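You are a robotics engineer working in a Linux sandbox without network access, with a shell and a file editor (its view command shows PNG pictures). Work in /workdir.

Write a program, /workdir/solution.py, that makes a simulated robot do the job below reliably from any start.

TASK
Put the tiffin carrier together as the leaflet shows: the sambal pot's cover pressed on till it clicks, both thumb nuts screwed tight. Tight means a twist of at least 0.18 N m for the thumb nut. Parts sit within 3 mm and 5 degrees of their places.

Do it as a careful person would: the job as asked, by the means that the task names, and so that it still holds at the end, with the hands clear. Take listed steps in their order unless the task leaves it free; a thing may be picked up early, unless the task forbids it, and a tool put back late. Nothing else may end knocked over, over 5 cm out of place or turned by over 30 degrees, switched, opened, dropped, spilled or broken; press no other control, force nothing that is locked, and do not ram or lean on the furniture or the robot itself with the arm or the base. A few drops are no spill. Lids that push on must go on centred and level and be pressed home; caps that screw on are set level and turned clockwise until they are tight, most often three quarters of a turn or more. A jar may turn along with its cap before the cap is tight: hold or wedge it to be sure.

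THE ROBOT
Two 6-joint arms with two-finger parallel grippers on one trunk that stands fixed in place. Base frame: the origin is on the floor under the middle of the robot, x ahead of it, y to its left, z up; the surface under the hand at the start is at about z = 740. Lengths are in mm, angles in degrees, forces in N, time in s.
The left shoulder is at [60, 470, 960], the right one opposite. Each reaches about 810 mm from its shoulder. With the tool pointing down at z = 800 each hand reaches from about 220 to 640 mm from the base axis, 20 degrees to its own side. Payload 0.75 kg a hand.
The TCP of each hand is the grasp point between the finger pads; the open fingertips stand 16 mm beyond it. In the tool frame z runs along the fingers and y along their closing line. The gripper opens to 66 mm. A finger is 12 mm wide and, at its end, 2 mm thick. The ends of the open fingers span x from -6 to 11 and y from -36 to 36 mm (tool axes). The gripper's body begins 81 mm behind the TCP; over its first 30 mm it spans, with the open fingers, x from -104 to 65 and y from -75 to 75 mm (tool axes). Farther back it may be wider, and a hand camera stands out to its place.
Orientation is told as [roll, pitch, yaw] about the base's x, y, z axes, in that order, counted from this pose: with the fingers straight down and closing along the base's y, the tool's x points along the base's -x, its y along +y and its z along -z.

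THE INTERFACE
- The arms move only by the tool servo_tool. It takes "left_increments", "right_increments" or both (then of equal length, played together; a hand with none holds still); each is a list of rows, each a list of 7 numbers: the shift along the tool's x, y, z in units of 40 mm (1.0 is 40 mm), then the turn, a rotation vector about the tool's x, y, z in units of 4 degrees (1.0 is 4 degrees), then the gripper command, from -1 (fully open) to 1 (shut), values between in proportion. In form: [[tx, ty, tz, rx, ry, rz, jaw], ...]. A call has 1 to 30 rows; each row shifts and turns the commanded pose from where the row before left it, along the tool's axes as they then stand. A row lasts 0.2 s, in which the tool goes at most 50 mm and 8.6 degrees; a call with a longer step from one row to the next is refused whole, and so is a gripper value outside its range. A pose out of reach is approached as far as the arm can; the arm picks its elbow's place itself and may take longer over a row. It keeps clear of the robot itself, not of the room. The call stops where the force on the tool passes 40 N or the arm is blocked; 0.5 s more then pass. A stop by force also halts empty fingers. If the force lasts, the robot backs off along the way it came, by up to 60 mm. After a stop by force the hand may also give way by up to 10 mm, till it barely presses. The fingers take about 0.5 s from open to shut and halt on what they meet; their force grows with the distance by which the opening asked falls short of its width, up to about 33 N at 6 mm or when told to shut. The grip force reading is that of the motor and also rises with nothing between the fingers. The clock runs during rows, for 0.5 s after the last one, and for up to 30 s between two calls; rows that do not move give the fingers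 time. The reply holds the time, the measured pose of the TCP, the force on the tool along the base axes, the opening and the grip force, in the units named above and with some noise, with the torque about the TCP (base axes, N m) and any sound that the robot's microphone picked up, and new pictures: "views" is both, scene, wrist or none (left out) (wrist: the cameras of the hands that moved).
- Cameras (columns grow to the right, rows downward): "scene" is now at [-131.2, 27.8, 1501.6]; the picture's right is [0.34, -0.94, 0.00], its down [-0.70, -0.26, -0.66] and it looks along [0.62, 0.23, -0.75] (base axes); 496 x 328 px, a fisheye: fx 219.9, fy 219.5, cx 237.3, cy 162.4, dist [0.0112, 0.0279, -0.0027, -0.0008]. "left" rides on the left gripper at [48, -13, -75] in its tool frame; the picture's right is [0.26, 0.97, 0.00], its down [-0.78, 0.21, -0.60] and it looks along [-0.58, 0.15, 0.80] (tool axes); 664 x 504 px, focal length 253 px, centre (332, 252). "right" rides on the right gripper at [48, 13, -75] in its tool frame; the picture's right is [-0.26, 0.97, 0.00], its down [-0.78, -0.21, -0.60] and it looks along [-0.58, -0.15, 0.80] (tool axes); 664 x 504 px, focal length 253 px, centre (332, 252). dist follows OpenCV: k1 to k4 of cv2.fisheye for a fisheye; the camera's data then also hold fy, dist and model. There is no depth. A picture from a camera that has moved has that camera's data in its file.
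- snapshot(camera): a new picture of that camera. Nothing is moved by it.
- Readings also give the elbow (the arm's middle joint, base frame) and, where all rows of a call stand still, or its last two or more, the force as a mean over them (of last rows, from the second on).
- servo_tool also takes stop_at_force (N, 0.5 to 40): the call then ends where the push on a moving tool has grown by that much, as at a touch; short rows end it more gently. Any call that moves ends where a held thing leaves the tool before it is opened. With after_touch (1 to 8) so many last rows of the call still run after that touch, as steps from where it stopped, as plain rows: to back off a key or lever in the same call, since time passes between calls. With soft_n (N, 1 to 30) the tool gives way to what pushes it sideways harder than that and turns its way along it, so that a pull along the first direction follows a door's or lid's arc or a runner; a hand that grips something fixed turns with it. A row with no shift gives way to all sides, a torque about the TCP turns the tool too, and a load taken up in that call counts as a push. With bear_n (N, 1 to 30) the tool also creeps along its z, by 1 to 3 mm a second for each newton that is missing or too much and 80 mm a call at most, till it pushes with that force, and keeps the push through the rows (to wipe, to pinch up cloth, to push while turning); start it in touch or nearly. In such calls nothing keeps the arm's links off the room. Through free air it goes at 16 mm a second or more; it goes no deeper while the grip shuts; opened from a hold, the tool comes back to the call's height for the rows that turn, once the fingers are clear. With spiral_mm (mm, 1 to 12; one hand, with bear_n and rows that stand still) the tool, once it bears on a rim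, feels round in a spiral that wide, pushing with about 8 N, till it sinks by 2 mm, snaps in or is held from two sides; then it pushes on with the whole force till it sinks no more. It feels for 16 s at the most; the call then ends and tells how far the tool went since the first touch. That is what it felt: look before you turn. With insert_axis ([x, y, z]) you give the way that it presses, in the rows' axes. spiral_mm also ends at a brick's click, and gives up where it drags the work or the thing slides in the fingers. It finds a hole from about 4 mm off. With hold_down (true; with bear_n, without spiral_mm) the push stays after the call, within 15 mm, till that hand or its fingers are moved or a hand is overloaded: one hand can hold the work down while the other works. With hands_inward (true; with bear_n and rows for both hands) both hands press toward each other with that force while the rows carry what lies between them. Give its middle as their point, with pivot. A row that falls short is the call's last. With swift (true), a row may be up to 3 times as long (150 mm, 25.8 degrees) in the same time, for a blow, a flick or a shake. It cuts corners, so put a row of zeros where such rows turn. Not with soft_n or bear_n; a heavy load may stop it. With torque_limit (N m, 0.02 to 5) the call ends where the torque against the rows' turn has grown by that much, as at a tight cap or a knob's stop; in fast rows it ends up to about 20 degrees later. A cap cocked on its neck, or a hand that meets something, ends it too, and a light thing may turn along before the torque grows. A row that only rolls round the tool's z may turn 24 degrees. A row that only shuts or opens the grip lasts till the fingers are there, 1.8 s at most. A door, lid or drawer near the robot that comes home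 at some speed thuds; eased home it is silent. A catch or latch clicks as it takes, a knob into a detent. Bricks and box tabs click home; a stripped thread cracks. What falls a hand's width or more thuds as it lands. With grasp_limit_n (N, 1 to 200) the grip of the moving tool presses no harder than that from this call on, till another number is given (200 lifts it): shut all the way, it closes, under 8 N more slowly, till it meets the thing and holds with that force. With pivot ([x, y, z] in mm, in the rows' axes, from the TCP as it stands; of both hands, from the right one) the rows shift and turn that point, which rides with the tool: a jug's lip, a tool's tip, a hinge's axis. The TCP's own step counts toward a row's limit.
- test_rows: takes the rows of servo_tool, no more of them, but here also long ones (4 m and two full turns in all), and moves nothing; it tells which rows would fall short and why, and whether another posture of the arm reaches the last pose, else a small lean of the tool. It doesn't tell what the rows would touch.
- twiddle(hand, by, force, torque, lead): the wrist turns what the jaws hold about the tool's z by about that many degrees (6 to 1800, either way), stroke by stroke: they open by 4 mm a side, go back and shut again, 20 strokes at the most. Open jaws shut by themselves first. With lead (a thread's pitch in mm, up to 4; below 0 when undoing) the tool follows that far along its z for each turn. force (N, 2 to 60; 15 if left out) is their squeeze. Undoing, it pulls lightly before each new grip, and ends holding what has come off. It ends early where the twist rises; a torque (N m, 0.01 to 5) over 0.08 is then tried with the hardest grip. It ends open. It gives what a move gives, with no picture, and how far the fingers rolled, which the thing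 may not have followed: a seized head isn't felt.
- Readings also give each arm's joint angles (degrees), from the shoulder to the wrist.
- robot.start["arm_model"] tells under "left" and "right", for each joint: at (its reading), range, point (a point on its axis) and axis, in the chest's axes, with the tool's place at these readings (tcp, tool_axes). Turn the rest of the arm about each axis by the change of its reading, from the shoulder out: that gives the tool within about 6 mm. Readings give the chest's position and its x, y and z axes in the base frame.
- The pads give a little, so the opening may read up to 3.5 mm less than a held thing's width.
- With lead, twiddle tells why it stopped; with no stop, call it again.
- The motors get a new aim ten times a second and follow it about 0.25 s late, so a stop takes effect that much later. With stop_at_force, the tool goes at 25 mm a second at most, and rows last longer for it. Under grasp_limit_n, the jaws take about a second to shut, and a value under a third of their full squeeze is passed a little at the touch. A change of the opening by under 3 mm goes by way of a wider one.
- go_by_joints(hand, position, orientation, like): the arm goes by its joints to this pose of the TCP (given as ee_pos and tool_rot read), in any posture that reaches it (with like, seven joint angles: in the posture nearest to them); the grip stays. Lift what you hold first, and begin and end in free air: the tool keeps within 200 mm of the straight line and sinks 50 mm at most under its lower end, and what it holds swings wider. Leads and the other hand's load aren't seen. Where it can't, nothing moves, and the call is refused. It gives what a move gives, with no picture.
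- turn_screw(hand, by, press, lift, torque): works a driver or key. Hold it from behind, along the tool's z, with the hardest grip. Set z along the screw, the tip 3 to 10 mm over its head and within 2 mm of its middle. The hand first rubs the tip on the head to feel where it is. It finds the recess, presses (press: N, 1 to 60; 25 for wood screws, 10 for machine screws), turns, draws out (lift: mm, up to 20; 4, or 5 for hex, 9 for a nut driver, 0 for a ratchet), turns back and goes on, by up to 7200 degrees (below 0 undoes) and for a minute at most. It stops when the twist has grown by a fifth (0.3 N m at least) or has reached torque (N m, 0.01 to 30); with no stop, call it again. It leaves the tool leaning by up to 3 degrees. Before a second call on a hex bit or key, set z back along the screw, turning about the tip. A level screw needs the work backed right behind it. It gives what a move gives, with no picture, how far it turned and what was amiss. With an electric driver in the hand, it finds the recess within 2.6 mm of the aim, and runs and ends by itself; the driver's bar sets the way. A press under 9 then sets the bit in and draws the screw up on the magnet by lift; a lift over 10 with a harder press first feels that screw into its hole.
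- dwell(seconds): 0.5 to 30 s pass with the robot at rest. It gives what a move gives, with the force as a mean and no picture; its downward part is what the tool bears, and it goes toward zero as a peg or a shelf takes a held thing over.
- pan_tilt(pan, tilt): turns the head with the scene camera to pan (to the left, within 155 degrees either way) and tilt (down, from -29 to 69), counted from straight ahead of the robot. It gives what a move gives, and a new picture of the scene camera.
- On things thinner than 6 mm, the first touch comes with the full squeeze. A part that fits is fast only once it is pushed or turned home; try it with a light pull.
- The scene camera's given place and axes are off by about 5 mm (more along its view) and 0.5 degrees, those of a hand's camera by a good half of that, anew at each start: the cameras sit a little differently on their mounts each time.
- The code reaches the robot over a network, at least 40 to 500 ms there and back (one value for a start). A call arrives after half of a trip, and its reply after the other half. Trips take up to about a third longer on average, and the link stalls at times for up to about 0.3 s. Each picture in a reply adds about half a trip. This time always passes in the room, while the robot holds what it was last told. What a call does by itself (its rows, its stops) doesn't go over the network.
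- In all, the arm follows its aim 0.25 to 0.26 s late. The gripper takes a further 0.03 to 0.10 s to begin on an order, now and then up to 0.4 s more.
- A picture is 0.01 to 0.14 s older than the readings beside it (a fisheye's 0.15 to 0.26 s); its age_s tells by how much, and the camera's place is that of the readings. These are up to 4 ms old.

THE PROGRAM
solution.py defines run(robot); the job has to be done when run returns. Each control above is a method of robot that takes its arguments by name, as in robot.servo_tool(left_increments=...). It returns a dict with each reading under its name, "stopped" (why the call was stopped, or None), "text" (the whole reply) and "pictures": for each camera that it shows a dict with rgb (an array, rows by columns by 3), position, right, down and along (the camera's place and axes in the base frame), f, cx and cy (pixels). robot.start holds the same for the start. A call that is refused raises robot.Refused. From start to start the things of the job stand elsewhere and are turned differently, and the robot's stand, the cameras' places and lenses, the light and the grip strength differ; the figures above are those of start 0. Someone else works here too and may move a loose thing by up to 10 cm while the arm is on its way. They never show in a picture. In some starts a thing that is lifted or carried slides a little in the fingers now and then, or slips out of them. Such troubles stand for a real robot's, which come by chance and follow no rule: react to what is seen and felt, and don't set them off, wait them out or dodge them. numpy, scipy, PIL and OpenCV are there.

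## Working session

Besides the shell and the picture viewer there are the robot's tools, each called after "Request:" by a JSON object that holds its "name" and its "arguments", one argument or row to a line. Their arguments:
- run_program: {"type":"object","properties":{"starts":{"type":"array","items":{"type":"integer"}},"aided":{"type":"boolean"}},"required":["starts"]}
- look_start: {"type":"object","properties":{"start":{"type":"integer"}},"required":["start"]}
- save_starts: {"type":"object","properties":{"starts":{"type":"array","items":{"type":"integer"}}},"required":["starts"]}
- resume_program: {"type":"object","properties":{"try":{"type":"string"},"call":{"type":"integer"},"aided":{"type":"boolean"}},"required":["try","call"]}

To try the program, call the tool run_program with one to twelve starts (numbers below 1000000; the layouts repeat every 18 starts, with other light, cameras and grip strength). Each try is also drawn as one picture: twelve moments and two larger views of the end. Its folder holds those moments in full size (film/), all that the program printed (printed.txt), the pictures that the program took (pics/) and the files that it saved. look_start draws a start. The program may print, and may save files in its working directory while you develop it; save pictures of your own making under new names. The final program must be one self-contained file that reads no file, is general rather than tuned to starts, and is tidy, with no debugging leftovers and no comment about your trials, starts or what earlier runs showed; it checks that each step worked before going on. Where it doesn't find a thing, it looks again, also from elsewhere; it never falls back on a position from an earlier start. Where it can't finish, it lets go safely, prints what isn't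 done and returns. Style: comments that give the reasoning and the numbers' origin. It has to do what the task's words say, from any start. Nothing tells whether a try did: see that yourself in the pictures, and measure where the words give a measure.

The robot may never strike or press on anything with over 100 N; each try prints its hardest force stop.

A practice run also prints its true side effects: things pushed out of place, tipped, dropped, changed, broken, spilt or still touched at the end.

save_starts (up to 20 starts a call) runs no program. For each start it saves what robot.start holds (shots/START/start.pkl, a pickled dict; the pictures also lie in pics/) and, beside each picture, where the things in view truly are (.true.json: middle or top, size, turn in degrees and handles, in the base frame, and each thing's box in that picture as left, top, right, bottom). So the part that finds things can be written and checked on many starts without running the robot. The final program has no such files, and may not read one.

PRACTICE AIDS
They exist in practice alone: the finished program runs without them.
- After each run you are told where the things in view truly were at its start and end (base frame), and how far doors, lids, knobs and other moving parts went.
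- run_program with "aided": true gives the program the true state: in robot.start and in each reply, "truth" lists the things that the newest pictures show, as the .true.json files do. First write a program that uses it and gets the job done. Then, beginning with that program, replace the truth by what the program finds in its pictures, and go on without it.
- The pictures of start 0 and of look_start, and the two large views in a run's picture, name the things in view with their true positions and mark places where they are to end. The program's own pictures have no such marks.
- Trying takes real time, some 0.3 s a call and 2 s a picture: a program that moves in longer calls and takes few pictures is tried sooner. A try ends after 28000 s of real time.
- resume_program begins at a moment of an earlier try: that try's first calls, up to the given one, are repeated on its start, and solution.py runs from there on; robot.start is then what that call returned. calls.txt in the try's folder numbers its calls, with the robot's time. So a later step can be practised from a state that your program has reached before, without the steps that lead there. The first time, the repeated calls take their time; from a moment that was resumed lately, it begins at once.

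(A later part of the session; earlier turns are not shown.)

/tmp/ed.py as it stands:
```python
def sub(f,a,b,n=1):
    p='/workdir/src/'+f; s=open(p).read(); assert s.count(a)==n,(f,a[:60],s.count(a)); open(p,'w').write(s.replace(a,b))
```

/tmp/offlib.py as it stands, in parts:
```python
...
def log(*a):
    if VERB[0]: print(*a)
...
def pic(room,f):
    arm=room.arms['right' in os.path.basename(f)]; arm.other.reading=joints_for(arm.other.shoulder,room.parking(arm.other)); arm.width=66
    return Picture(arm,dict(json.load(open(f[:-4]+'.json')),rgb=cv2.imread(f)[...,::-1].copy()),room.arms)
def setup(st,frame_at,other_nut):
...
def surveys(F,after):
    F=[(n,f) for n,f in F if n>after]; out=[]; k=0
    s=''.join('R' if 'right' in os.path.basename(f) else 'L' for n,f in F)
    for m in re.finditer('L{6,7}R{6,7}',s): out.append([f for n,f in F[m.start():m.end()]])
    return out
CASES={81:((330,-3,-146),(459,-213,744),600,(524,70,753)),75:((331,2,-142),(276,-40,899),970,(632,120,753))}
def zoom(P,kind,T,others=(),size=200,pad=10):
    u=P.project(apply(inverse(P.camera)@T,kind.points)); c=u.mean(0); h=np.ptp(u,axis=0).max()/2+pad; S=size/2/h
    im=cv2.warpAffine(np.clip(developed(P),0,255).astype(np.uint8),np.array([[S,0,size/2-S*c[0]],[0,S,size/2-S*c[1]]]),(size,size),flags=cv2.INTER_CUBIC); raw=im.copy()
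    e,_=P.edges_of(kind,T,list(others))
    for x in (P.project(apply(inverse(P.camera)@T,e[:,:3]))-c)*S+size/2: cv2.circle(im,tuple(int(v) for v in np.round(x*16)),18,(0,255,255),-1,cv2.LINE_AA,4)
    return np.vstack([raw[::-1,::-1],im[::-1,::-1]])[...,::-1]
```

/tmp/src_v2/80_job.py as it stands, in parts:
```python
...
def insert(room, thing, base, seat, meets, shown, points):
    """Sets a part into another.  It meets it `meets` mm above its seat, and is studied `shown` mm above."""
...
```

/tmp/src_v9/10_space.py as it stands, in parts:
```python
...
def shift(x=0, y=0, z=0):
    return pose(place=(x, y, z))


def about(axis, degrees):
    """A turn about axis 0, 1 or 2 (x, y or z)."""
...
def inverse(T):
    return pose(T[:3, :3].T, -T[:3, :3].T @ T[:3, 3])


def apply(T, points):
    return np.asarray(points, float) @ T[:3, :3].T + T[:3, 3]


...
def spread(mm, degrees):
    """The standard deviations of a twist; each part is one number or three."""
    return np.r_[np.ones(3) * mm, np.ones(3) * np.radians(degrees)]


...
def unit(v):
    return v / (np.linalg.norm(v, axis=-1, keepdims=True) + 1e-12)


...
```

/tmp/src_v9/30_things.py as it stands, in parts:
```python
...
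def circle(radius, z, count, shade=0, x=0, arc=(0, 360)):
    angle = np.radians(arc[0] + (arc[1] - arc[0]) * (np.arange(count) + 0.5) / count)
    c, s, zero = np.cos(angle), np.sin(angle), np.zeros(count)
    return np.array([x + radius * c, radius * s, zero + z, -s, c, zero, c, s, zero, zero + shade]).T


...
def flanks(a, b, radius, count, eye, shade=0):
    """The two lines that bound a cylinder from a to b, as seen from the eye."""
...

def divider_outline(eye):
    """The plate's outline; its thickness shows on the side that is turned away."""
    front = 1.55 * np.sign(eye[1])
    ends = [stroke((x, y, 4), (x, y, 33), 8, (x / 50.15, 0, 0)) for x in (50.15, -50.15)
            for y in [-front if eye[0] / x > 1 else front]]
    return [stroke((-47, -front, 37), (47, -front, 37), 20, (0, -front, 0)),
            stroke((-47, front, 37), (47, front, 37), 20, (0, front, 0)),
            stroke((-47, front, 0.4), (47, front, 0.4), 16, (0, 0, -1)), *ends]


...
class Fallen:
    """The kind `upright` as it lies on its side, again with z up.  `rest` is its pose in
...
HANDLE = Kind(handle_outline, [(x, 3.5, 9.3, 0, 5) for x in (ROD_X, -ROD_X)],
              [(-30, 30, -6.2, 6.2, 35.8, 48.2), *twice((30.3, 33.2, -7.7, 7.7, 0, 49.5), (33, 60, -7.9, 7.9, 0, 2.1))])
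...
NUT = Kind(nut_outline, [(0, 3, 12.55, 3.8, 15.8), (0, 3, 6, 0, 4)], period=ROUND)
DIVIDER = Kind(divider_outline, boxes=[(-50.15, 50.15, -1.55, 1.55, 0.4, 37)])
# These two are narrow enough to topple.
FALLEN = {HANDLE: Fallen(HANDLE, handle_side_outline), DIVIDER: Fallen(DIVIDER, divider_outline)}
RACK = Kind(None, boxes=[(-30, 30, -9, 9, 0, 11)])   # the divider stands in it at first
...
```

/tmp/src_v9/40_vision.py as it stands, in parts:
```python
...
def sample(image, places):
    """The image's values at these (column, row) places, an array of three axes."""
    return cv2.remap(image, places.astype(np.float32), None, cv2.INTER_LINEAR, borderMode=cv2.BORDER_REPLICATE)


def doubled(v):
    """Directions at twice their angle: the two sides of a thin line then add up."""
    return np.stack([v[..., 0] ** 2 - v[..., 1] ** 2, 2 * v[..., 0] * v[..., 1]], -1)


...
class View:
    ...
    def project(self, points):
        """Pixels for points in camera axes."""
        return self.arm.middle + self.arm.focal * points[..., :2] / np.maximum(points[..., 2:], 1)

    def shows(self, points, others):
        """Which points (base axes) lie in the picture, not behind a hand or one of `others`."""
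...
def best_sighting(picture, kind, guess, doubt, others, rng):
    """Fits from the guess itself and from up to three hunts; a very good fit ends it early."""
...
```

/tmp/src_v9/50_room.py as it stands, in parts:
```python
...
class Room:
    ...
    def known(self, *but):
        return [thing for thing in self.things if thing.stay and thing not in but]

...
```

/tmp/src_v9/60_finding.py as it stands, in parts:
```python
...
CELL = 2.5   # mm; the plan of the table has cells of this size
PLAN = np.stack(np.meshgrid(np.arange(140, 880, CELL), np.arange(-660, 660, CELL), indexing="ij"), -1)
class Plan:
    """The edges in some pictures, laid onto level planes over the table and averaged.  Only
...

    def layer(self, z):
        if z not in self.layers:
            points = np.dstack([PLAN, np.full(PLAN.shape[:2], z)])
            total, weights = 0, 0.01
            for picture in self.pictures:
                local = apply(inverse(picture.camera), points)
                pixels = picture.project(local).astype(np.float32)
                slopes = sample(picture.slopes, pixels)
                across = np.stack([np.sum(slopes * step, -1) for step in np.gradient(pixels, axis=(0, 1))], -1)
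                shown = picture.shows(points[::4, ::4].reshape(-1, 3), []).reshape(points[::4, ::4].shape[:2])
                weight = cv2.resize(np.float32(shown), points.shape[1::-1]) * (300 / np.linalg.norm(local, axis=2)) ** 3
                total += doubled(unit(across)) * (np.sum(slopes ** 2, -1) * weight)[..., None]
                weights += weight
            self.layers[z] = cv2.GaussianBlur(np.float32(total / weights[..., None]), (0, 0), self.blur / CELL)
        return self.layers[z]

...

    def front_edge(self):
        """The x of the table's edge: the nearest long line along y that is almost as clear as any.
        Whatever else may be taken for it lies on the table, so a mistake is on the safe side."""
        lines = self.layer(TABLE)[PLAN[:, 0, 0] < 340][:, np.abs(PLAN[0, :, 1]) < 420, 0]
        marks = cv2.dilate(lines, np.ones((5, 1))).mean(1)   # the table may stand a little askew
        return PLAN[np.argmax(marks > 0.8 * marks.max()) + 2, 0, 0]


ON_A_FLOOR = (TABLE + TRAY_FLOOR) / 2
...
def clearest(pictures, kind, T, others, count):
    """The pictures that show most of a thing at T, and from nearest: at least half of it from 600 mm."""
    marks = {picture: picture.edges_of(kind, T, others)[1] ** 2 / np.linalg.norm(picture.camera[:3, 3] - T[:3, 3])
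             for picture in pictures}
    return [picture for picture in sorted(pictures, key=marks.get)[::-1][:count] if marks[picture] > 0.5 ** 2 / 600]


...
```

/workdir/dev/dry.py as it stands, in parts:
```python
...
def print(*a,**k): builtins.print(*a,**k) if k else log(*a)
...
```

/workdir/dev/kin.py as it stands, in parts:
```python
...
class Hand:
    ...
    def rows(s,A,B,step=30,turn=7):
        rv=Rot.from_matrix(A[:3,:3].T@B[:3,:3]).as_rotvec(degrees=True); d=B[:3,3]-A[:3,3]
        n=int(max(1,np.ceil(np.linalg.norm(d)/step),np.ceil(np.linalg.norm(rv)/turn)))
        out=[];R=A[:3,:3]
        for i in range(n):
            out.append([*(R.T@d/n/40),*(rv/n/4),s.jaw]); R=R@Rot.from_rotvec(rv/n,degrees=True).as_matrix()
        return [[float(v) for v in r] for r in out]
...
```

View /tmp/off/z.png

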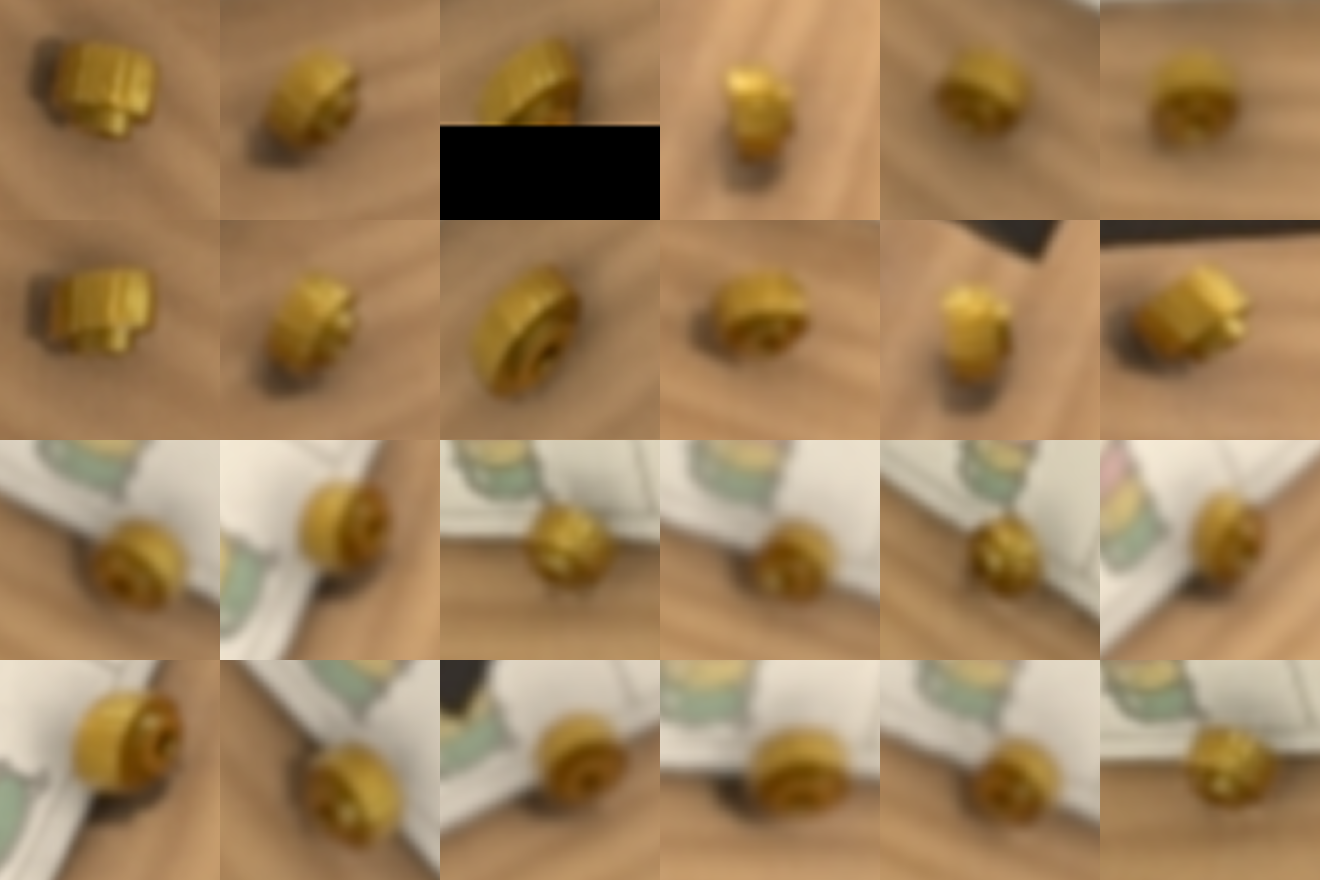

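```bash
cd /workdir; python3 - <<'EOF'
import sys; sys.path.insert(0,'/tmp')
from ed import sub
f='60_finding.py'
sub(f,'''    def layer(self, z):
        if z not in self.layers:
            points = np.dstack([PLAN, np.full(PLAN.shape[:2], z)])
            total, weights = 0, 0.01
            for picture in self.pictures:
                local = apply(inverse(picture.camera), points)
                pixels = picture.project(local).astype(np.float32)
                slopes = sample(picture.slopes, pixels)
                across = np.stack([np.sum(slopes * step, -1) for step in np.gradient(pixels, axis=(0, 1))], -1)
                shown = picture.shows(points[::4, ::4].reshape(-1, 3), []).reshape(points[::4, ::4].shape[:2])
                weight = cv2.resize(np.float32(shown), points.shape[1::-1]) * (300 / np.linalg.norm(local, axis=2)) ** 3
                total += doubled(unit(across)) * (np.sum(slopes ** 2, -1) * weight)[..., None]
''','''    def views(self, z, others=()):
        """Each picture, the pixels of the cells at this height in it, and their weights: near ones count most."""
        points = np.dstack([PLAN, np.full(PLAN.shape[:2], z)])
        for picture in self.pictures:
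            local = apply(inverse(picture.camera), points)
            shown = picture.shows(points[::4, ::4].reshape(-1, 3), others).reshape(points[::4, ::4].shape[:2])
            weight = cv2.resize(np.float32(shown), points.shape[1::-1]) * (300 / np.linalg.norm(local, axis=2)) ** 3
            yield picture, picture.project(local).astype(np.float32), weight

    def layer(self, z):
        if z not in self.layers:
            total, weights = 0, 0.01
            for picture, pixels, weight in self.views(z):
                slopes = sample(picture.slopes, pixels)
                across = np.stack([np.sum(slopes * step, -1) for step in np.gradient(pixels, axis=(0, 1))], -1)
                total += doubled(unit(across)) * (np.sum(slopes ** 2, -1) * weight)[..., None]
''')
sub(f,'''    def front_edge(self):''','''    def brassy(self, others):
        """Places of a nut's size that have much less blue than what is round them, the plainest first."""
        total, weights = 0, 0.05
        for picture, pixels, weight in self.views(ON_A_FLOOR + 12, others):
            colours = np.log(sample(picture.rgb, pixels) + 4.0)
            total, weights = total + weight * (colours[..., 1] - colours[..., 2]), weights + weight
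        spot, round_it = (cv2.GaussianBlur(total, (0, 0), mm / CELL) / cv2.GaussianBlur(weights, (0, 0), mm / CELL)
                          for mm in (6, 20))
        marks = spot - round_it
        while marks.max() > 0.2:
            place = PLAN[np.unravel_index(marks.argmax(), marks.shape)]
            log('   brassy', place, marks.max())
            yield place
            marks[np.linalg.norm(PLAN - place, axis=2) < 30] = 0

    def front_edge(self):''')
sub('30_things.py','''def divider_outline(eye):''','''def nut_side_outline(eye):
    """From the side, either face may show, and the collar at the foot."""
    return [circle(12.55, 15.8, 28), circle(12.55, 3.8, 28), circle(6, 0, 14), circle(3.07, 15.8, 8, 1),
            circle(3.07, 0, 8, 1), flanks((0, 0, 5), (0, 0, 15), 12.55, 5, eye), flanks((0, 0, 0), (0, 0, 4), 6, 2, eye)]


def divider_outline(eye):''')
sub('30_things.py','''# These two are narrow enough to topple.
FALLEN = {HANDLE: Fallen(HANDLE, handle_side_outline), DIVIDER: Fallen(DIVIDER, divider_outline)}''',
'''# These three stand on a foot that is narrow enough to topple.
FALLEN = {kind: Fallen(kind, outline)
          for kind, outline in ((HANDLE, handle_side_outline), (DIVIDER, divider_outline), (NUT, nut_side_outline))}''')
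EOF
cat > /tmp/o2.py <<'EOF'
exec(open('/tmp/offlib.py').read())
st=int(sys.argv[1]); fa,on,after,at=CASES[st]; room,th,F=setup(st,fa,on); S=surveys(F,after); VERB[0]=1
K=FALLEN[NUT]; rows=[]; doubt=np.diag(spread((2.5,2.5,3),(1.5,1.5,7))**2)
for fs in S[:12:3]:
    P=[pic(room,f) for f in fs]; t=time.time(); C=list(itertools.islice(Plan(P,2.5).brassy(room.known()),4)); print('t',time.time()-t)
    c=min(C,key=lambda c:np.linalg.norm(c-at[:2])); M={}; t=time.time()
    for a in range(0,360,20):
        T=shift(*c,740)@about(2,a); V=clearest(P,K,T,room.known(),4); ss=[best_sighting(v,K,T,doubt,room.known(),room.rng) for v in V]; M[a]=(np.mean([s.merit for s in ss]),V,ss)
    print(' '.join('%d:%.2f'%(a,m[0]) for a,m in M.items()),'up %.2f'%np.mean([best_sighting(v,NUT,shift(*c,740),doubt,room.known(),room.rng).merit for v in V]),time.time()-t)
    _,V,ss=max(M.values(),key=lambda m:m[0]); rows.append(np.hstack([zoom(v,K,s.pose,size=150) for v,s in zip(V,ss)]+[np.zeros((300,150,3),np.uint8)]*(4-len(V))))
cv2.imwrite(f'/tmp/off/z{st}.png',np.vstack(rows))
EOF
cd /tmp; (python3 o2.py 81 > a.txt & python3 o2.py 75 >b.txt; wait); cat a.txt b.txt; python3 -c "
import cv2,numpy as np; cv2.imwrite('/tmp/off/z.png',np.hstack([cv2.imread('/tmp/off/z%d.png'%s) for s in (81,75)]))"
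```

```text
   brassy [525.  75.] 0.6427661512190699
   brassy [ 462.5 -207.5] 0.5704647918583631
   brassy [617.5 -60. ] 0.25138294953776874
t 0.7203493118286133
0:0.43 20:0.41 40:0.45 60:0.43 80:0.51 100:0.58 120:0.59 140:0.47 160:0.40 180:0.35 200:0.40 220:0.37 240:0.42 260:0.48 280:0.57 300:0.60 320:0.46 340:0.41 up 0.44 2.889472246170044
   brassy [525.  75.] 0.6606611155695501
   brassy [ 462.5 -207.5] 0.5639996946790338
t 0.6545510292053223
0:0.36 20:0.39 40:0.44 60:0.45 80:0.43 100:0.56 120:0.59 140:0.50 160:0.37 180:0.37 200:0.42 220:0.50 240:0.48 260:0.44 280:0.53 300:0.56 320:0.44 340:0.36 up 0.49 3.2408440113067627
   brassy [525.  75.] 0.6344647235713327
   brassy [ 462.5 -207.5] 0.5833255228355666
   brassy [620. -65.] 0.2960121214543415
t 0.6329731941223145
0:0.38 20:0.42 40:0.43 60:0.45 80:0.43 100:0.62 120:0.59 140:0.51 160:0.40 180:0.40 200:0.44 220:0.48 240:0.44 260:0.42 280:0.49 300:0.60 320:0.51 340:0.38 up 0.41 2.8850996494293213
   brassy [525.  75.] 0.65964702016227
   brassy [ 462.5 -207.5] 0.5951718637792993
t 0.6588435173034668
0:0.47 20:0.48 40:0.41 60:0.43 80:0.49 100:0.66 120:0.66 140:0.51 160:0.38 180:0.44 200:0.42 220:0.42 240:0.46 260:0.48 280:0.55 300:0.60 320:0.43 340:0.41 up 0.43 2.8040518760681152
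   brassy [627.5 112.5] 0.7211492529244578
   brassy [385.  -22.5] 0.2912016761902834
   brassy [667.5 -62.5] 0.2611602448649615
   brassy [362.5 -42.5] 0.23838471442595088
t 0.651599645614624
0:0.48 20:0.52 40:0.48 60:0.62 80:0.66 100:0.62 120:0.48 140:0.42 160:0.47 180:0.41 200:0.49 220:0.45 240:0.61 260:0.65 280:0.61 300:0.47 320:0.40 340:0.41 up 0.52 3.28171706199646
   brassy [627.5 112.5] 0.7711197749026935
   brassy [665. -65.] 0.26880526153739703
t 0.8772647380828857
0:0.40 20:0.46 40:0.40 60:0.61 80:0.64 100:0.59 120:0.39 140:0.36 160:0.40 180:0.37 200:0.42 220:0.39 240:0.54 260:0.63 280:0.59 300:0.39 320:0.33 340:0.38 up 0.51 3.0572497844696045
   brassy [627.5 112.5] 0.7652078795428716
   brassy [667.5 -57.5] 0.3503570911497088
t 0.8164927959442139
0:0.48 20:0.53 40:0.47 60:0.58 80:0.61 100:0.56 120:0.44 140:0.44 160:0.37 180:0.42 200:0.48 220:0.42 240:0.63 260:0.65 280:0.60 300:0.42 320:0.41 340:0.39 up 0.50 3.299668788909912
   brassy [627.5 112.5] 0.7877106509573902
   brassy [662.5 -75. ] 0.2324234206028672
t 0.6641058921813965
0:0.44 20:0.43 40:0.40 60:0.56 80:0.62 100:0.59 120:0.44 140:0.39 160:0.40 180:0.46 200:0.47 220:0.43 240:0.53 260:0.62 280:0.61 300:0.36 320:0.32 340:0.35 up 0.44 2.8639793395996094
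```

View /tmp/off/z.png

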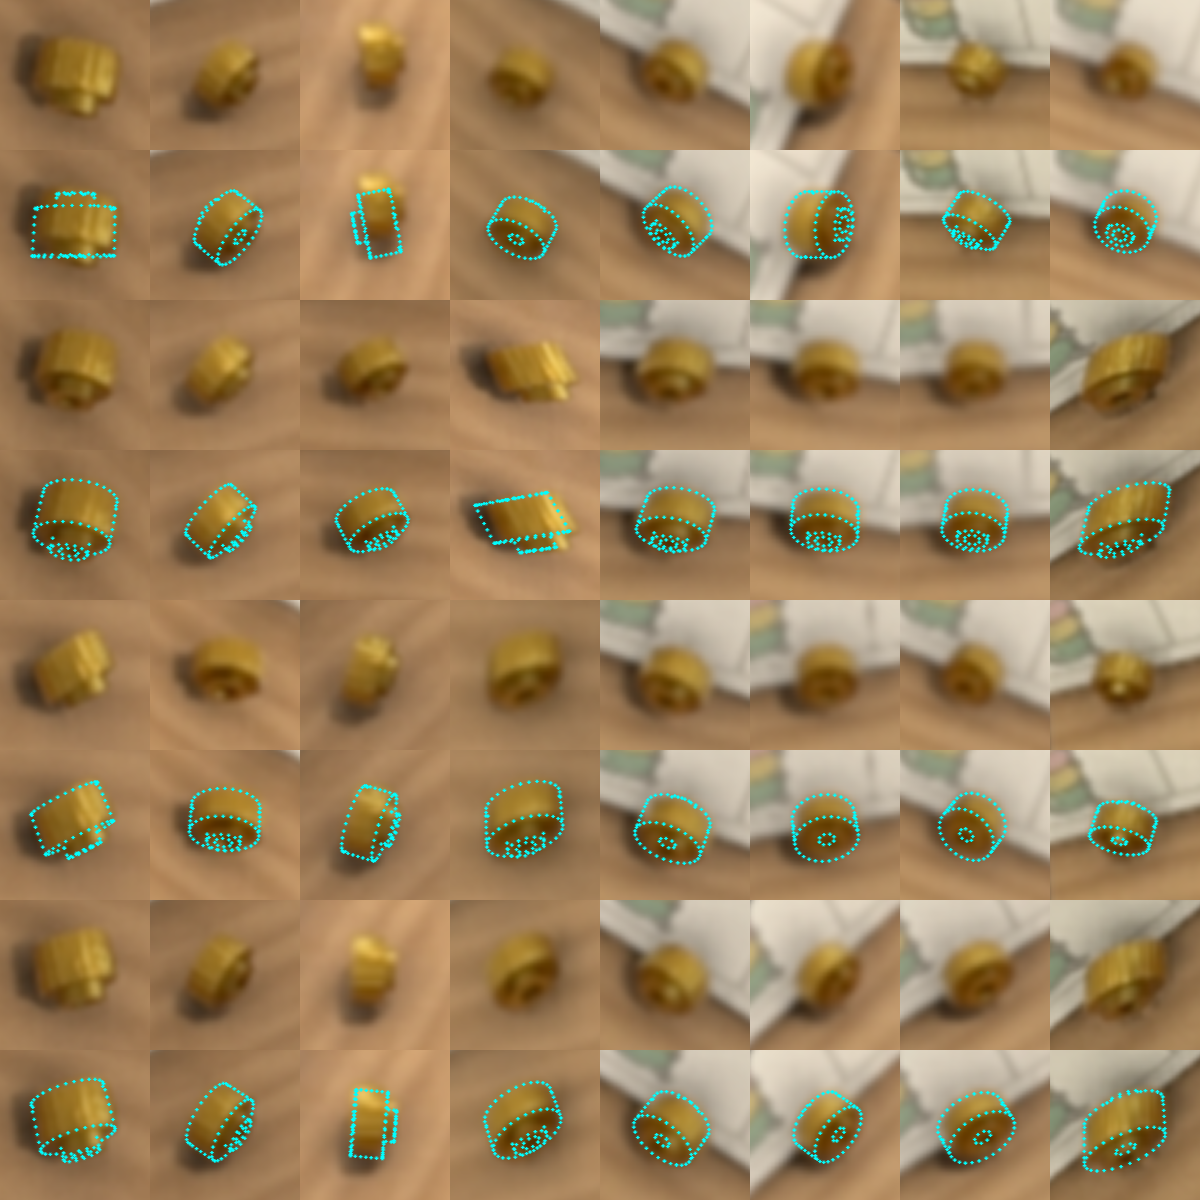

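```bash
cd /workdir && ls src dev && wc -l src/* && cat src/80_job.py
```

```text
dev:
__pycache__
aid.py
base.py
build.py
cal.py
dry.py
faults.py
final.py
fit.py
geo.py
h.py
kin.py
main.py
mods.py
mont.py
odd.sh
off.py
probe1.py
probe2.py
probe3.py
probe4.py
probe5.py
probe6.py
probe7.py
replay.py
show.py
zoom.py

src:
10_space.py
20_arm.py
30_things.py
40_vision.py
50_room.py
60_finding.py
70_handling.py
80_job.py
90_run.py
   140 src/10_space.py
   201 src/20_arm.py
   351 src/30_things.py
   302 src/40_vision.py
   330 src/50_room.py
   303 src/60_finding.py
   421 src/70_handling.py
   395 src/80_job.py
   126 src/90_run.py
  2569 total


# ----------------------------------------------------------------------------
# The leaflet's steps
# ----------------------------------------------------------------------------

NUT_SEAT, PITCH = 158.5, 1.0   # the height of a nut that bears on the handle; the rods are M6
CENTRE = [(0, 0, 0)]


def upright_spare(arm, T):
    """Degrees of the elbow's range that are left with the hand upright over a nut at T."""
    q = arm.reach(shift(z=30) @ shift(*T[:3, 3]) @ GRASPS[NUT][0].tool)
    return -99 if q is None else q[2] - JOINT_RANGE[2, 0]


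def tightening_spare(room, T):
    """The least that an arm has to spare over the rod on its own side of a frame at T."""
    rods = sorted((T @ shift(x, 0, ROD_TOP) for x in (ROD_X, -ROD_X)), key=lambda rod: -rod[1, 3])
    return min(map(upright_spare, room.arms, rods))


def rod_spare(room, place, T, x):
    """What an arm that gets at a nut in this place has to spare over the rod at x of a frame at T."""
    far = [np.linalg.norm(place[:2, 3] - arm.shoulder[:2]) for arm in room.arms]
    return max(upright_spare(arm, T @ shift(x, 0, ROD_TOP))
               for arm, mm in zip(room.arms, far) if mm <= max(min(far), 580))


def pairing(room, T, nuts, rods):
    """Which nut goes best on which rod (its x) of a frame at T.  Returns the least spare, and the pairs."""
    orders = [list(zip(order, rods)) for order in itertools.permutations(nuts)]
    spares = [min(rod_spare(room, nut.pose, T, x) for nut, x in pairs) for pairs in orders]
    return max(spares), orders[np.argmax(spares)]


def choose_site(room, frame):
    """Where to build.  The nuts are turned with the hand upright, and so an arm reaches only
    about 570 mm; that holds for both arms only at the front, between the trays.  With the
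    rods one behind the other, each hand's camera has both in view while the other hand works."""
    fixed = cKDTree(np.vstack([apply(T, kind.points) for kind, T in room.furniture()]))
    loose = [(thing, cKDTree(apply(thing.pose, thing.kind.points)[:, :2]))
             for thing in room.known(frame) if thing.kind in GRASPS]
    best, least = None, np.inf
    angles = 15, -15, 25, -25, 35, -35, 45, -45
    for x, y, angle in itertools.product(range(330, 390, 10), range(-90, 100, 10), angles):
        T = shift(x, y, TABLE) @ about(2, angle)
        points = apply(T, FRAME.points[::3])
        spare, pairs = pairing(room, T, [thing for thing in room.known() if thing.kind is NUT], (ROD_X, -ROD_X))
        spare, gap = min(spare, tightening_spare(room, T)), fixed.query(points)[0].min()
        if spare > 6 and gap > 12 and room.floor_at((x, y)) == TABLE and x > room.front + 50:
            # A nut is taken last, with the hand upright beside the whole carrier, so it needs more room.
            in_way = [thing for thing, tree in loose
                      if tree.query(points[:, :2])[0].min() < (60 if thing.kind is NUT else 35)]
            cost = 3 * len(in_way) + abs(y) / 10 + abs(angle) / 15 - min(spare, 20) / 3 - min(gap, 40) / 8
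            if cost < least:
                best, least = (T, in_way, dict(pairs)), cost
    if best is None:
        raise Trouble("there is no room to build the carrier within reach")
    return best


def place_frame(room, frame):
    room.site, in_way, rods = choose_site(room, frame)
    log('site', room.site[:3, 3], heading(room.site), [t.name for t in in_way])
    for thing in in_way:
        # The carrier will stand between the arms, so a nut has to go to the side of the arm that is to fit it.
        set_aside(room, thing, lambda T: thing not in rods or rod_spare(room, T, room.site, rods[thing]) > 6)
    set_down(room, *fetch(room, frame, room.site, HOVER, room.arms))
    room.frame = frame


def is_shifted(room):
    return np.linalg.norm((room.frame.pose - room.site)[:2, 3]) > 30 or tightening_spare(room, room.frame.pose) < 2


def reach_for_rod(room, site):
    """Brings a hand before the rod that has farther to go to the site.  A low hold tilts the carrier least:
    under the top tier's eye, or else over it, or at the very tip or the nut that is there.
    Returns the arm, the pose for its hand and the width of what it is to hold, or None."""
    frame = room.frame
    x = max((ROD_X, -ROD_X), key=lambda x: np.linalg.norm((site - frame.pose) @ (x, 0, 0, 1)))
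    nuts = [thing for thing in room.fitted if thing.kind is NUT and thing.seat[0, 3] * x > 0]
    arms = sorted(room.arms, key=lambda arm: np.linalg.norm(apply(frame.pose, (x, 0, 0)) - arm.shoulder))
    for (z, width), arm in itertools.product([(110, 6), (156, 6), (ROD_TOP, 25 if nuts else 6)], arms):
        opening = width + 18
        there = Clearance(arm, opening, room.shapes(frame, *room.fitted))
        shut = Clearance(arm, width, room.shapes(frame, *nuts))
        tools = [Grasp((x, 0, z), width, opening, angle, lean).tool
                 for angle in range(0, 360, 15) for lean in (*LEANS, 55, -55)]
        tools = [frame.pose @ tool for tool in tools
                 if there.of_hand(site @ tool) > 5 and shut.of_hand(frame.pose @ tool) > 1.5
                 and all(arm.reach(site @ tool @ back, 4) is not None for back in (shift(), STAND_OFF))]
        room.park(arm.other)
        with contextlib.suppress(Trouble):
            return arm, reach_in(room, arm, tools, opening, Clearance(arm, opening, room.shapes(), arm.other)), width
    return None


def draw_back(room):
    """Slides a carrier that has been shifted back to its site, where the hands reach the nuts.
    Returns whether a hand has found room to do so."""
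    frame = room.frame
    room.stir(2, 2)
    room.measure((room.top() or [frame])[0], [], FOOT * ROD_X, 1.2, room.arms)
    site = nearest_twin(FRAME, room.site, frame.pose)
    way = reach_for_rod(room, site)
    if not way:
        return False
    arm, T, width = way
    arm.settle(T @ shift(z=-25), PAD, within=1.5, height=3)
    arm.settle(T, PAD, within=1.5, height=1.5, touching=True)
    arm.set_opening(0)
    log('draw back', arm.side, arm.width, arm.miss(T, PAD), truth(room, frame))
    if not width - 3.5 < arm.width < width + 2:
        raise Trouble(f"the fingers closed to {arm.width:.0f} mm on the carrier's rod")
    T = site @ inverse(frame.pose) @ arm.tcp
    arm.follow(list(arm.line(arm.tcp, T, step=5)), pace=4, touching=True)
    arm.settle(T, PAD, within=3, height=3, touching=True)
    log('   drawn', arm.miss(T, PAD), arm.reply[arm.side + '_wrist_force'], room.robot.snapshot(camera='scene')['text'][:0], truth(room, (room.top() or [frame])[0]))
    frame.stay.pose = site
    room.stir(8, 8)
    arm.set_opening(width + 18)
    arm.steer(arm.tcp @ STAND_OFF, touching=True)
    return True


def landmarks(room, base):
    """The carrier's uppermost big part, and then `base`, which it helps to find."""
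    return list(dict.fromkeys([*room.top(), base]))


class Joint:
    """How a thing goes into the carrier.  `seat` is its place in the axes of `base`.  On the way
    down, its `points` first meet the base `meets` mm above the seat, where they have `play` mm
    of room all round.  From `shown` mm above the seat both sides of the joint can be seen."""

    def __init__(self, thing, base, seat, points, meets, shown, play):
        self.thing, self.base, self.seat, self.points = thing, base, seat, np.array(points, float)
        self.meets, self.shown, self.play = meets, shown, play

    def goal(self, up=0):
        return shift(z=up) @ level(self.base.pose @ self.seat)

    def turn_like(self, T):
        """Turns the seat to the heading of T, one of its twins."""
        self.seat = self.seat @ about(2, heading(inverse(self.goal()) @ T))

    def offsets(self, up=0):
        """Where each point, or the one so many mm above it, is from its place at the seat."""
        points = self.points + (0, 0, up)
        return apply(inverse(self.goal()) @ self.thing.pose, points) - points


def on_rods(thing, frame, seat, eye_height):
    meets = ROD_TOP - eye_height - seat
    return Joint(thing, frame, shift(z=seat), [(ROD_X, 0, eye_height), (-ROD_X, 0, eye_height)], meets, meets + 20, 1.0)


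def mate(room, arm, joint):
    """Starts the held thing into its joint.  The arm scatters by about as much as there is play,
    so a try may end on the edge: then the thing is lifted, measured anew and tried again.  A
    measurement may err the same way each time, so later tries stray from it by up to a mm."""
    bases, depth = landmarks(room, joint.base), min(joint.meets, 7)
    carry(room, arm, joint.goal(joint.shown + 15))
    for attempt in range(12):
        arm.steer(joint.goal(joint.shown) @ inverse(arm.grip), touching=attempt > 0)
        room.stir()
        study(room, arm, bases, joint.points, 0.25 + joint.play / 8, 1 if attempt else 2.5)
        room.make_way(arm, joint.shown - joint.meets + depth, 0)
        stray = shift(*room.rng.normal(0, 0.07 * attempt, 2))
        enter(arm, stray @ joint.goal(joint.meets), joint.points.mean(0), depth)
        log('   ARM', joint.offsets().ravel() - [0, 0, joint.meets] * len(joint.points))
        if joint.offsets()[:, 2].max() < joint.meets - 2:
            # The arm has sunk, but the thing may have stayed behind and slid in the fingers.
            room.stir()
            study(room, arm, bases[:1], joint.points, 0.8, 1, 1)
            off = joint.offsets()
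            log('   SEEN', off.ravel() - [0, 0, joint.meets] * len(joint.points))
            if off[:, 2].max() < joint.meets - 2.5 and np.hypot(*off[:, :2].T).max() < 3.5:
                return
        room.make_way(arm, 0, joint.shown - joint.meets + depth)
        arm.steer(shift(z=12) @ arm.tcp, touching=True)
    raise Trouble(f"the {joint.thing.name} does not go into its place")


def is_seated(room, joint):
    """Measures the thing where it should now be.  If it is there, it counts as part of the carrier.

    A part that has missed its seat lies 4 mm too high or more, on one side at least.  A
    measurement errs by up to 2 mm, and in tilt by 1.5 degrees and a mm at the thing's rim."""
    thing, is_plate = joint.thing, joint.thing.kind is DIVIDER
    if thing in room.fitted:
        room.fitted.remove(thing)
    # Of the divider only the top edge shows well, and its ends are hidden in their slots.
    up, doubt = (DIVIDER.height, spread((0.6, 1.5, 1.5), 1)) if is_plate else (0, spread(2, 1.5))
    bases = landmarks(room, joint.base)[:2 if joint.base is room.frame else 1]
    for views in (2, 4):
        room.stir(1.5, 1)
        thing.stay = Stay(inverse(room.frame.pose) @ joint.goal(), doubt, room.frame.stay)
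        room.measure(thing, bases, joint.points + (0, 0, up), 1.0, room.arms, views)
        log('SEAT', thing.name, to_twist(inverse(joint.goal()) @ thing.pose) * [1, 1, 1, 57, 57, 57], truth(room, thing))
        off, is_level = joint.offsets(up), tilt(thing.pose) < 1.5 + np.degrees(1 / thing.kind.radius)
        if np.hypot(*off[:, :2].T).max() < 4.5 and off[:, 2].max() < 2.5 and (is_plate or is_level):
            thing.seat = inverse(room.frame.pose) @ (joint.goal() if is_plate else thing.pose)
            room.fitted.append(thing)
            return True
    return False


def fit(room, joint):
    """Puts a thing into its place in the carrier, unless an earlier try has left it there."""
    thing = joint.thing
    thing.hints = [joint.goal()]
    if not thing.stay or np.linalg.norm((thing.pose - joint.goal())[:3, 3]) < 6:
        if is_seated(room, joint):
            return
    arm, goal = fetch(room, thing, joint.goal(), joint.shown + 20, room.arms)
    joint.turn_like(goal)
    mate(room, arm, joint)
    room.make_way(arm, joint.meets, joint.shown - joint.meets + 35)
    height = lower(arm, joint.goal())
    log('   in hand at', joint.offsets().ravel())
    if height > 5:
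        raise Trouble(f"the {thing.name} sticks {height:.0f} mm above its place")
    release(arm, arm.grasp.letting, joint.shown + 25)
    if not is_seated(room, joint):
        raise Trouble(f"the {thing.name} does not sit in its place")


def press_cover(room, cover, pot):
    """Presses on the cover's middle with two fingertips, harder and harder, till it snaps."""
    arm, T = touch_top(room, cover, LEANS[:3], pot)
    for newtons in (8, 14, 20, 26, 32):
        arm.push(newtons, TIP)
        log('press', newtons, arm.miss(T, TIP), arm.reply[arm.side + '_wrist_force'], arm.heard)
        if newtons >= 14 and has_snapped(room):
            break
    arm.push(0, TIP)
    arm.steer(T @ STAND_OFF, touching=True)


def has_snapped(room):
    return any(re.search("snap|click", sound) for arm in room.arms for sound in arm.heard)


def close_pot(room, cover, pot):
    """Loose, the cover rests 23.5 mm above the pot's foot; it snaps down by 1.2 mm."""
    joint = Joint(cover, pot, shift(z=23.5), CENTRE, 6.5, 25, 0.3)
    if cover not in room.fitted:
        fit(room, joint)
    press_cover(room, cover, pot)
    joint.seat = shift(z=-1.2) @ joint.seat
    if not is_seated(room, joint) or not has_snapped(room):
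        raise Trouble(f"the {cover.name} has not clicked home")


SWING = 40               # degrees to each side of the line across the handle, which the fingers then clear
GENTLE, LOOSE = 23, 35   # openings that turn a free nut of 25 mm, and that pass round it
ON_AXIS = np.array([0, 0, 16.0])
# N m: a nut has met the handle; the task's figure; and what is aimed at, since a reading scatters by 0.02.
SNUG, TIGHT, AIM = 0.08, 0.18, 0.26


def round_nut(arm, frame, nut, tips, pinch=ON_AXIS):
    """The pose of a hand upright over a nut at this place, closing across the handle, with
    the point `pinch` of the tool on the nut's axis, so many mm above the table."""
    tools = [shift(*nut[:2], TABLE + tips) @ about(2, heading(frame.pose) + angle) @ DOWN @ shift(*-pinch)
             for angle in (0, 180)]
    return min(tools, key=lambda T: abs(joints_for(arm.shoulder, T)[5]))


def centre_on(room, arm, nut, tips, pinch, roll=0):
    """Brings the open fingers, which are round the nut, to its middle.  The hand's own camera has it in full view."""
    room.stir(2, 1)
    if nut not in room.fitted:
        nut.stay = Stay(nut.seat, PLAY, room.frame.stay)
    if not room.look(arm, [nut]):
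        raise Trouble(f"the {nut.name} is not between the fingers")
    tool = round_nut(arm, room.frame, nut.pose[:3, 3], tips, pinch) @ shift(*pinch) @ about(2, roll) @ shift(*-pinch)
    arm.settle(tool, pinch, within=0.9, height=1.8, touching=True)
    log('   centred', arm.miss(tool, pinch) * [1, 1, 1, 57, 57, 57], truth(room, nut))


def steady(room, arm, nut):
    """Holds the carrier by this nut, so that it cannot turn along with the other one.  The hand
    leans away from its fellow, and pinches too lightly to undo a tight nut.  Returns its pose."""
    outward = level(room.frame.pose) @ about(2, 90 - 90 * np.sign(nut.seat[0, 3])) @ shift(ROD_X, 0, NUT_SEAT + 10)
    tools = [outward @ about(2, side) @ about(1, lean) @ about(2, flip) @ DOWN @ shift(*-PAD)
             for side, lean, flip in itertools.product(range(-45, 46, 15), range(20, 61, 5), (0, 180))]
    T = reach_in(room, arm, tools, 40, Clearance(arm, 40, room.shapes(), arm.other, np.linspace(-SWING, SWING, 5)))
    arm.settle(T @ shift(z=-25), PAD, within=1.5, height=3)
    arm.steer(T, PAD, touching=True)
    arm.settle(T, PAD, within=1.2, height=2, touching=True)
    arm.set_opening(GENTLE + 0.5)
    log('   steady', arm.width, arm.reply[arm.side + '_finger_force'], arm.miss(T, PAD) * [1, 1, 1, 57, 57, 57])
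    return T


def go_round(room, arm, nut):
    """Brings the open fingers down on both sides of a nut that is on its rod."""
    tool = round_nut(arm, room.frame, nut.pose[:3, 3], nut.seat[2, 3] + 4)
    arm.set_opening(40)
    room.travel(arm, arm.reach(tool @ STAND_OFF))
    arm.settle(tool @ shift(z=-20), ON_AXIS, within=1.2, height=3)
    arm.steer(tool, ON_AXIS, touching=True)


def start_nut(room, nut, x):
    """Sets a nut on the rod at this x and runs it down to within a turn of the handle."""
    frame = room.frame
    joint = Joint(nut, frame, shift(x, 0, ROD_TOP - 4.4), CENTRE, 4.4, 24, 0.4)
    nut.hints = [joint.goal(), joint.goal(-5)]
    arms = [arm for arm in room.arms if upright_spare(arm, joint.goal()) > 2]
    if np.linalg.norm((nut.pose - joint.goal(-2))[:3, 3]) < 7:
        arm = max(room.arms, key=lambda arm: upright_spare(arm, joint.goal()))
        nut.seat = shift(x, 0, np.clip(nut.pose[2, 3] - TABLE, NUT_SEAT, joint.seat[2, 3]))
        go_round(room, arm, nut)
    else:
        arm, _ = fetch(room, nut, joint.goal(), 30, arms, GRASPS[NUT][:2])
        joint.turn_like(round_nut(arm, frame, joint.goal()[:3, 3], ROD_TOP) @ DOWN)
        mate(room, arm, joint)
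        lower(arm, joint.goal())
        log('   NUT at', joint.offsets().ravel(), np.round(arm.q), truth(room, nut))
        release(arm, LOOSE, 0)
        nut.seat = joint.seat
    room.park(arm.other)
    centre_on(room, arm, nut, nut.seat[2, 3] + 1, ON_AXIS)
    middle = arm.reading[5]
    for _ in range(int((nut.seat[2, 3] - NUT_SEAT - 0.7) / PITCH * 180 / SWING)):
        arm.wind((LOOSE, middle - SWING), (GENTLE, middle + SWING))
        log('   stroke', 'twist %.3f' % arm.twist, arm.width, arm.reply[arm.side + '_finger_force'])
        if arm.twist > 0.22:   # twice the wrist's friction: the nut has come down on the handle
            break
    arm.wind((LOOSE, middle))
    arm.steer(arm.tcp @ STAND_OFF, touching=True)
    joint.seat = shift(x, 0, NUT_SEAT + 1)
    if not is_seated(room, joint):
        raise Trouble(f"the {nut.name} has not run down its rod")


def wrist_friction(arm):
    """The twist that the wrist reads when it turns clockwise with nothing in the fingers."""
    start, twists = arm.command[5], []
    for step in range(1, 7):
        arm.wind((LOOSE, start + 4 * step))
        twists.append(arm.twist)
    return np.mean(twists[1:])


def turn_nut(room, arm, nut, friction, span, step, enough):
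    """One stroke with the hardest grip, in steps, till the nut resists with `enough` N m.
    Returns the greatest twist that it took, as a mean of two readings in small steps."""
    # A long stroke has to turn about the nut's axis; a short one holds best in the pads' middle.
    pinch, tips = (ON_AXIS, 4) if span > SWING else (ON_AXIS + (3, 0, 0), 3)
    centre_on(room, arm, nut, NUT_SEAT + tips, pinch, -span / 2)
    start, twists, most = arm.command[5], [0], 0
    arm.wind((0, start))
    for angle in range(step, span + 1, step):
        arm.wind((0, start + angle))
        twists.append(arm.twist - friction)
        most = max(most, twists[-1] if span > SWING else np.mean(twists[-2:]))
        if most > enough:
            break
    log('   turn', arm.side, ' '.join('%.2f' % t for t in twists[1:]), 'w', arm.width, arm.reply[arm.side + '_finger_force'], truth(room, nut).split('|')[0])
    # The wrist is unwound before the fingers open, or it would fling the carrier round.
    arm.wind((0, arm.reading[5] - DEAD_BAND[5]), (LOOSE, arm.reading[5]), (LOOSE, start))
    return most


def tighten(room, nut, other, aim):
    """Turns a nut till it takes `aim` N m, while the other hand holds the carrier by the other nut."""
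    arm = max(room.arms, key=lambda arm: arm.sign * (nut.pose[1, 3] - other.pose[1, 3]))
    go_round(room, arm, nut)
    hold = steady(room, arm.other, other)
    centre_on(room, arm, nut, NUT_SEAT + 4, ON_AXIS, -SWING)
    friction, twists = wrist_friction(arm), [0]
    log('tighten', arm.side, aim, 'friction %.3f' % friction)
    while not nut.is_snug and len(twists) < 20:
        twists.append(turn_nut(room, arm, nut, friction, 2 * SWING, 20, SNUG))
        nut.is_snug = twists[-1] > SNUG
    # Weak fingers slip on the nut just short of the aim; more strokes would then add nothing.
    while nut.is_snug and max(twists) < aim and sum(twist > TIGHT for twist in twists) < 5 and len(twists) < 32:
        twists.append(turn_nut(room, arm, nut, friction, 30, 3, aim))
    nut.seat[2, 3] = NUT_SEAT
    arm.other.set_opening(40)
    arm.other.steer(hold @ STAND_OFF, touching=True)
    room.park(arm.other)
    arm.steer(arm.tcp @ STAND_OFF, touching=True)
    room.stir(4, 3)
    room.measure(room.top()[0], [], FOOT * 60, 1.5, room.arms)
    log('TIGHTENED', np.round(twists, 2))
    if max(twists) < min(aim, TIGHT + 0.03):
        raise Trouble(f"a {nut.name} has taken only {max(twists):.2f} N m")
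    print(f"The {nut.name} on the {arm.side} has taken {max(twists):.2f} N m.")
```

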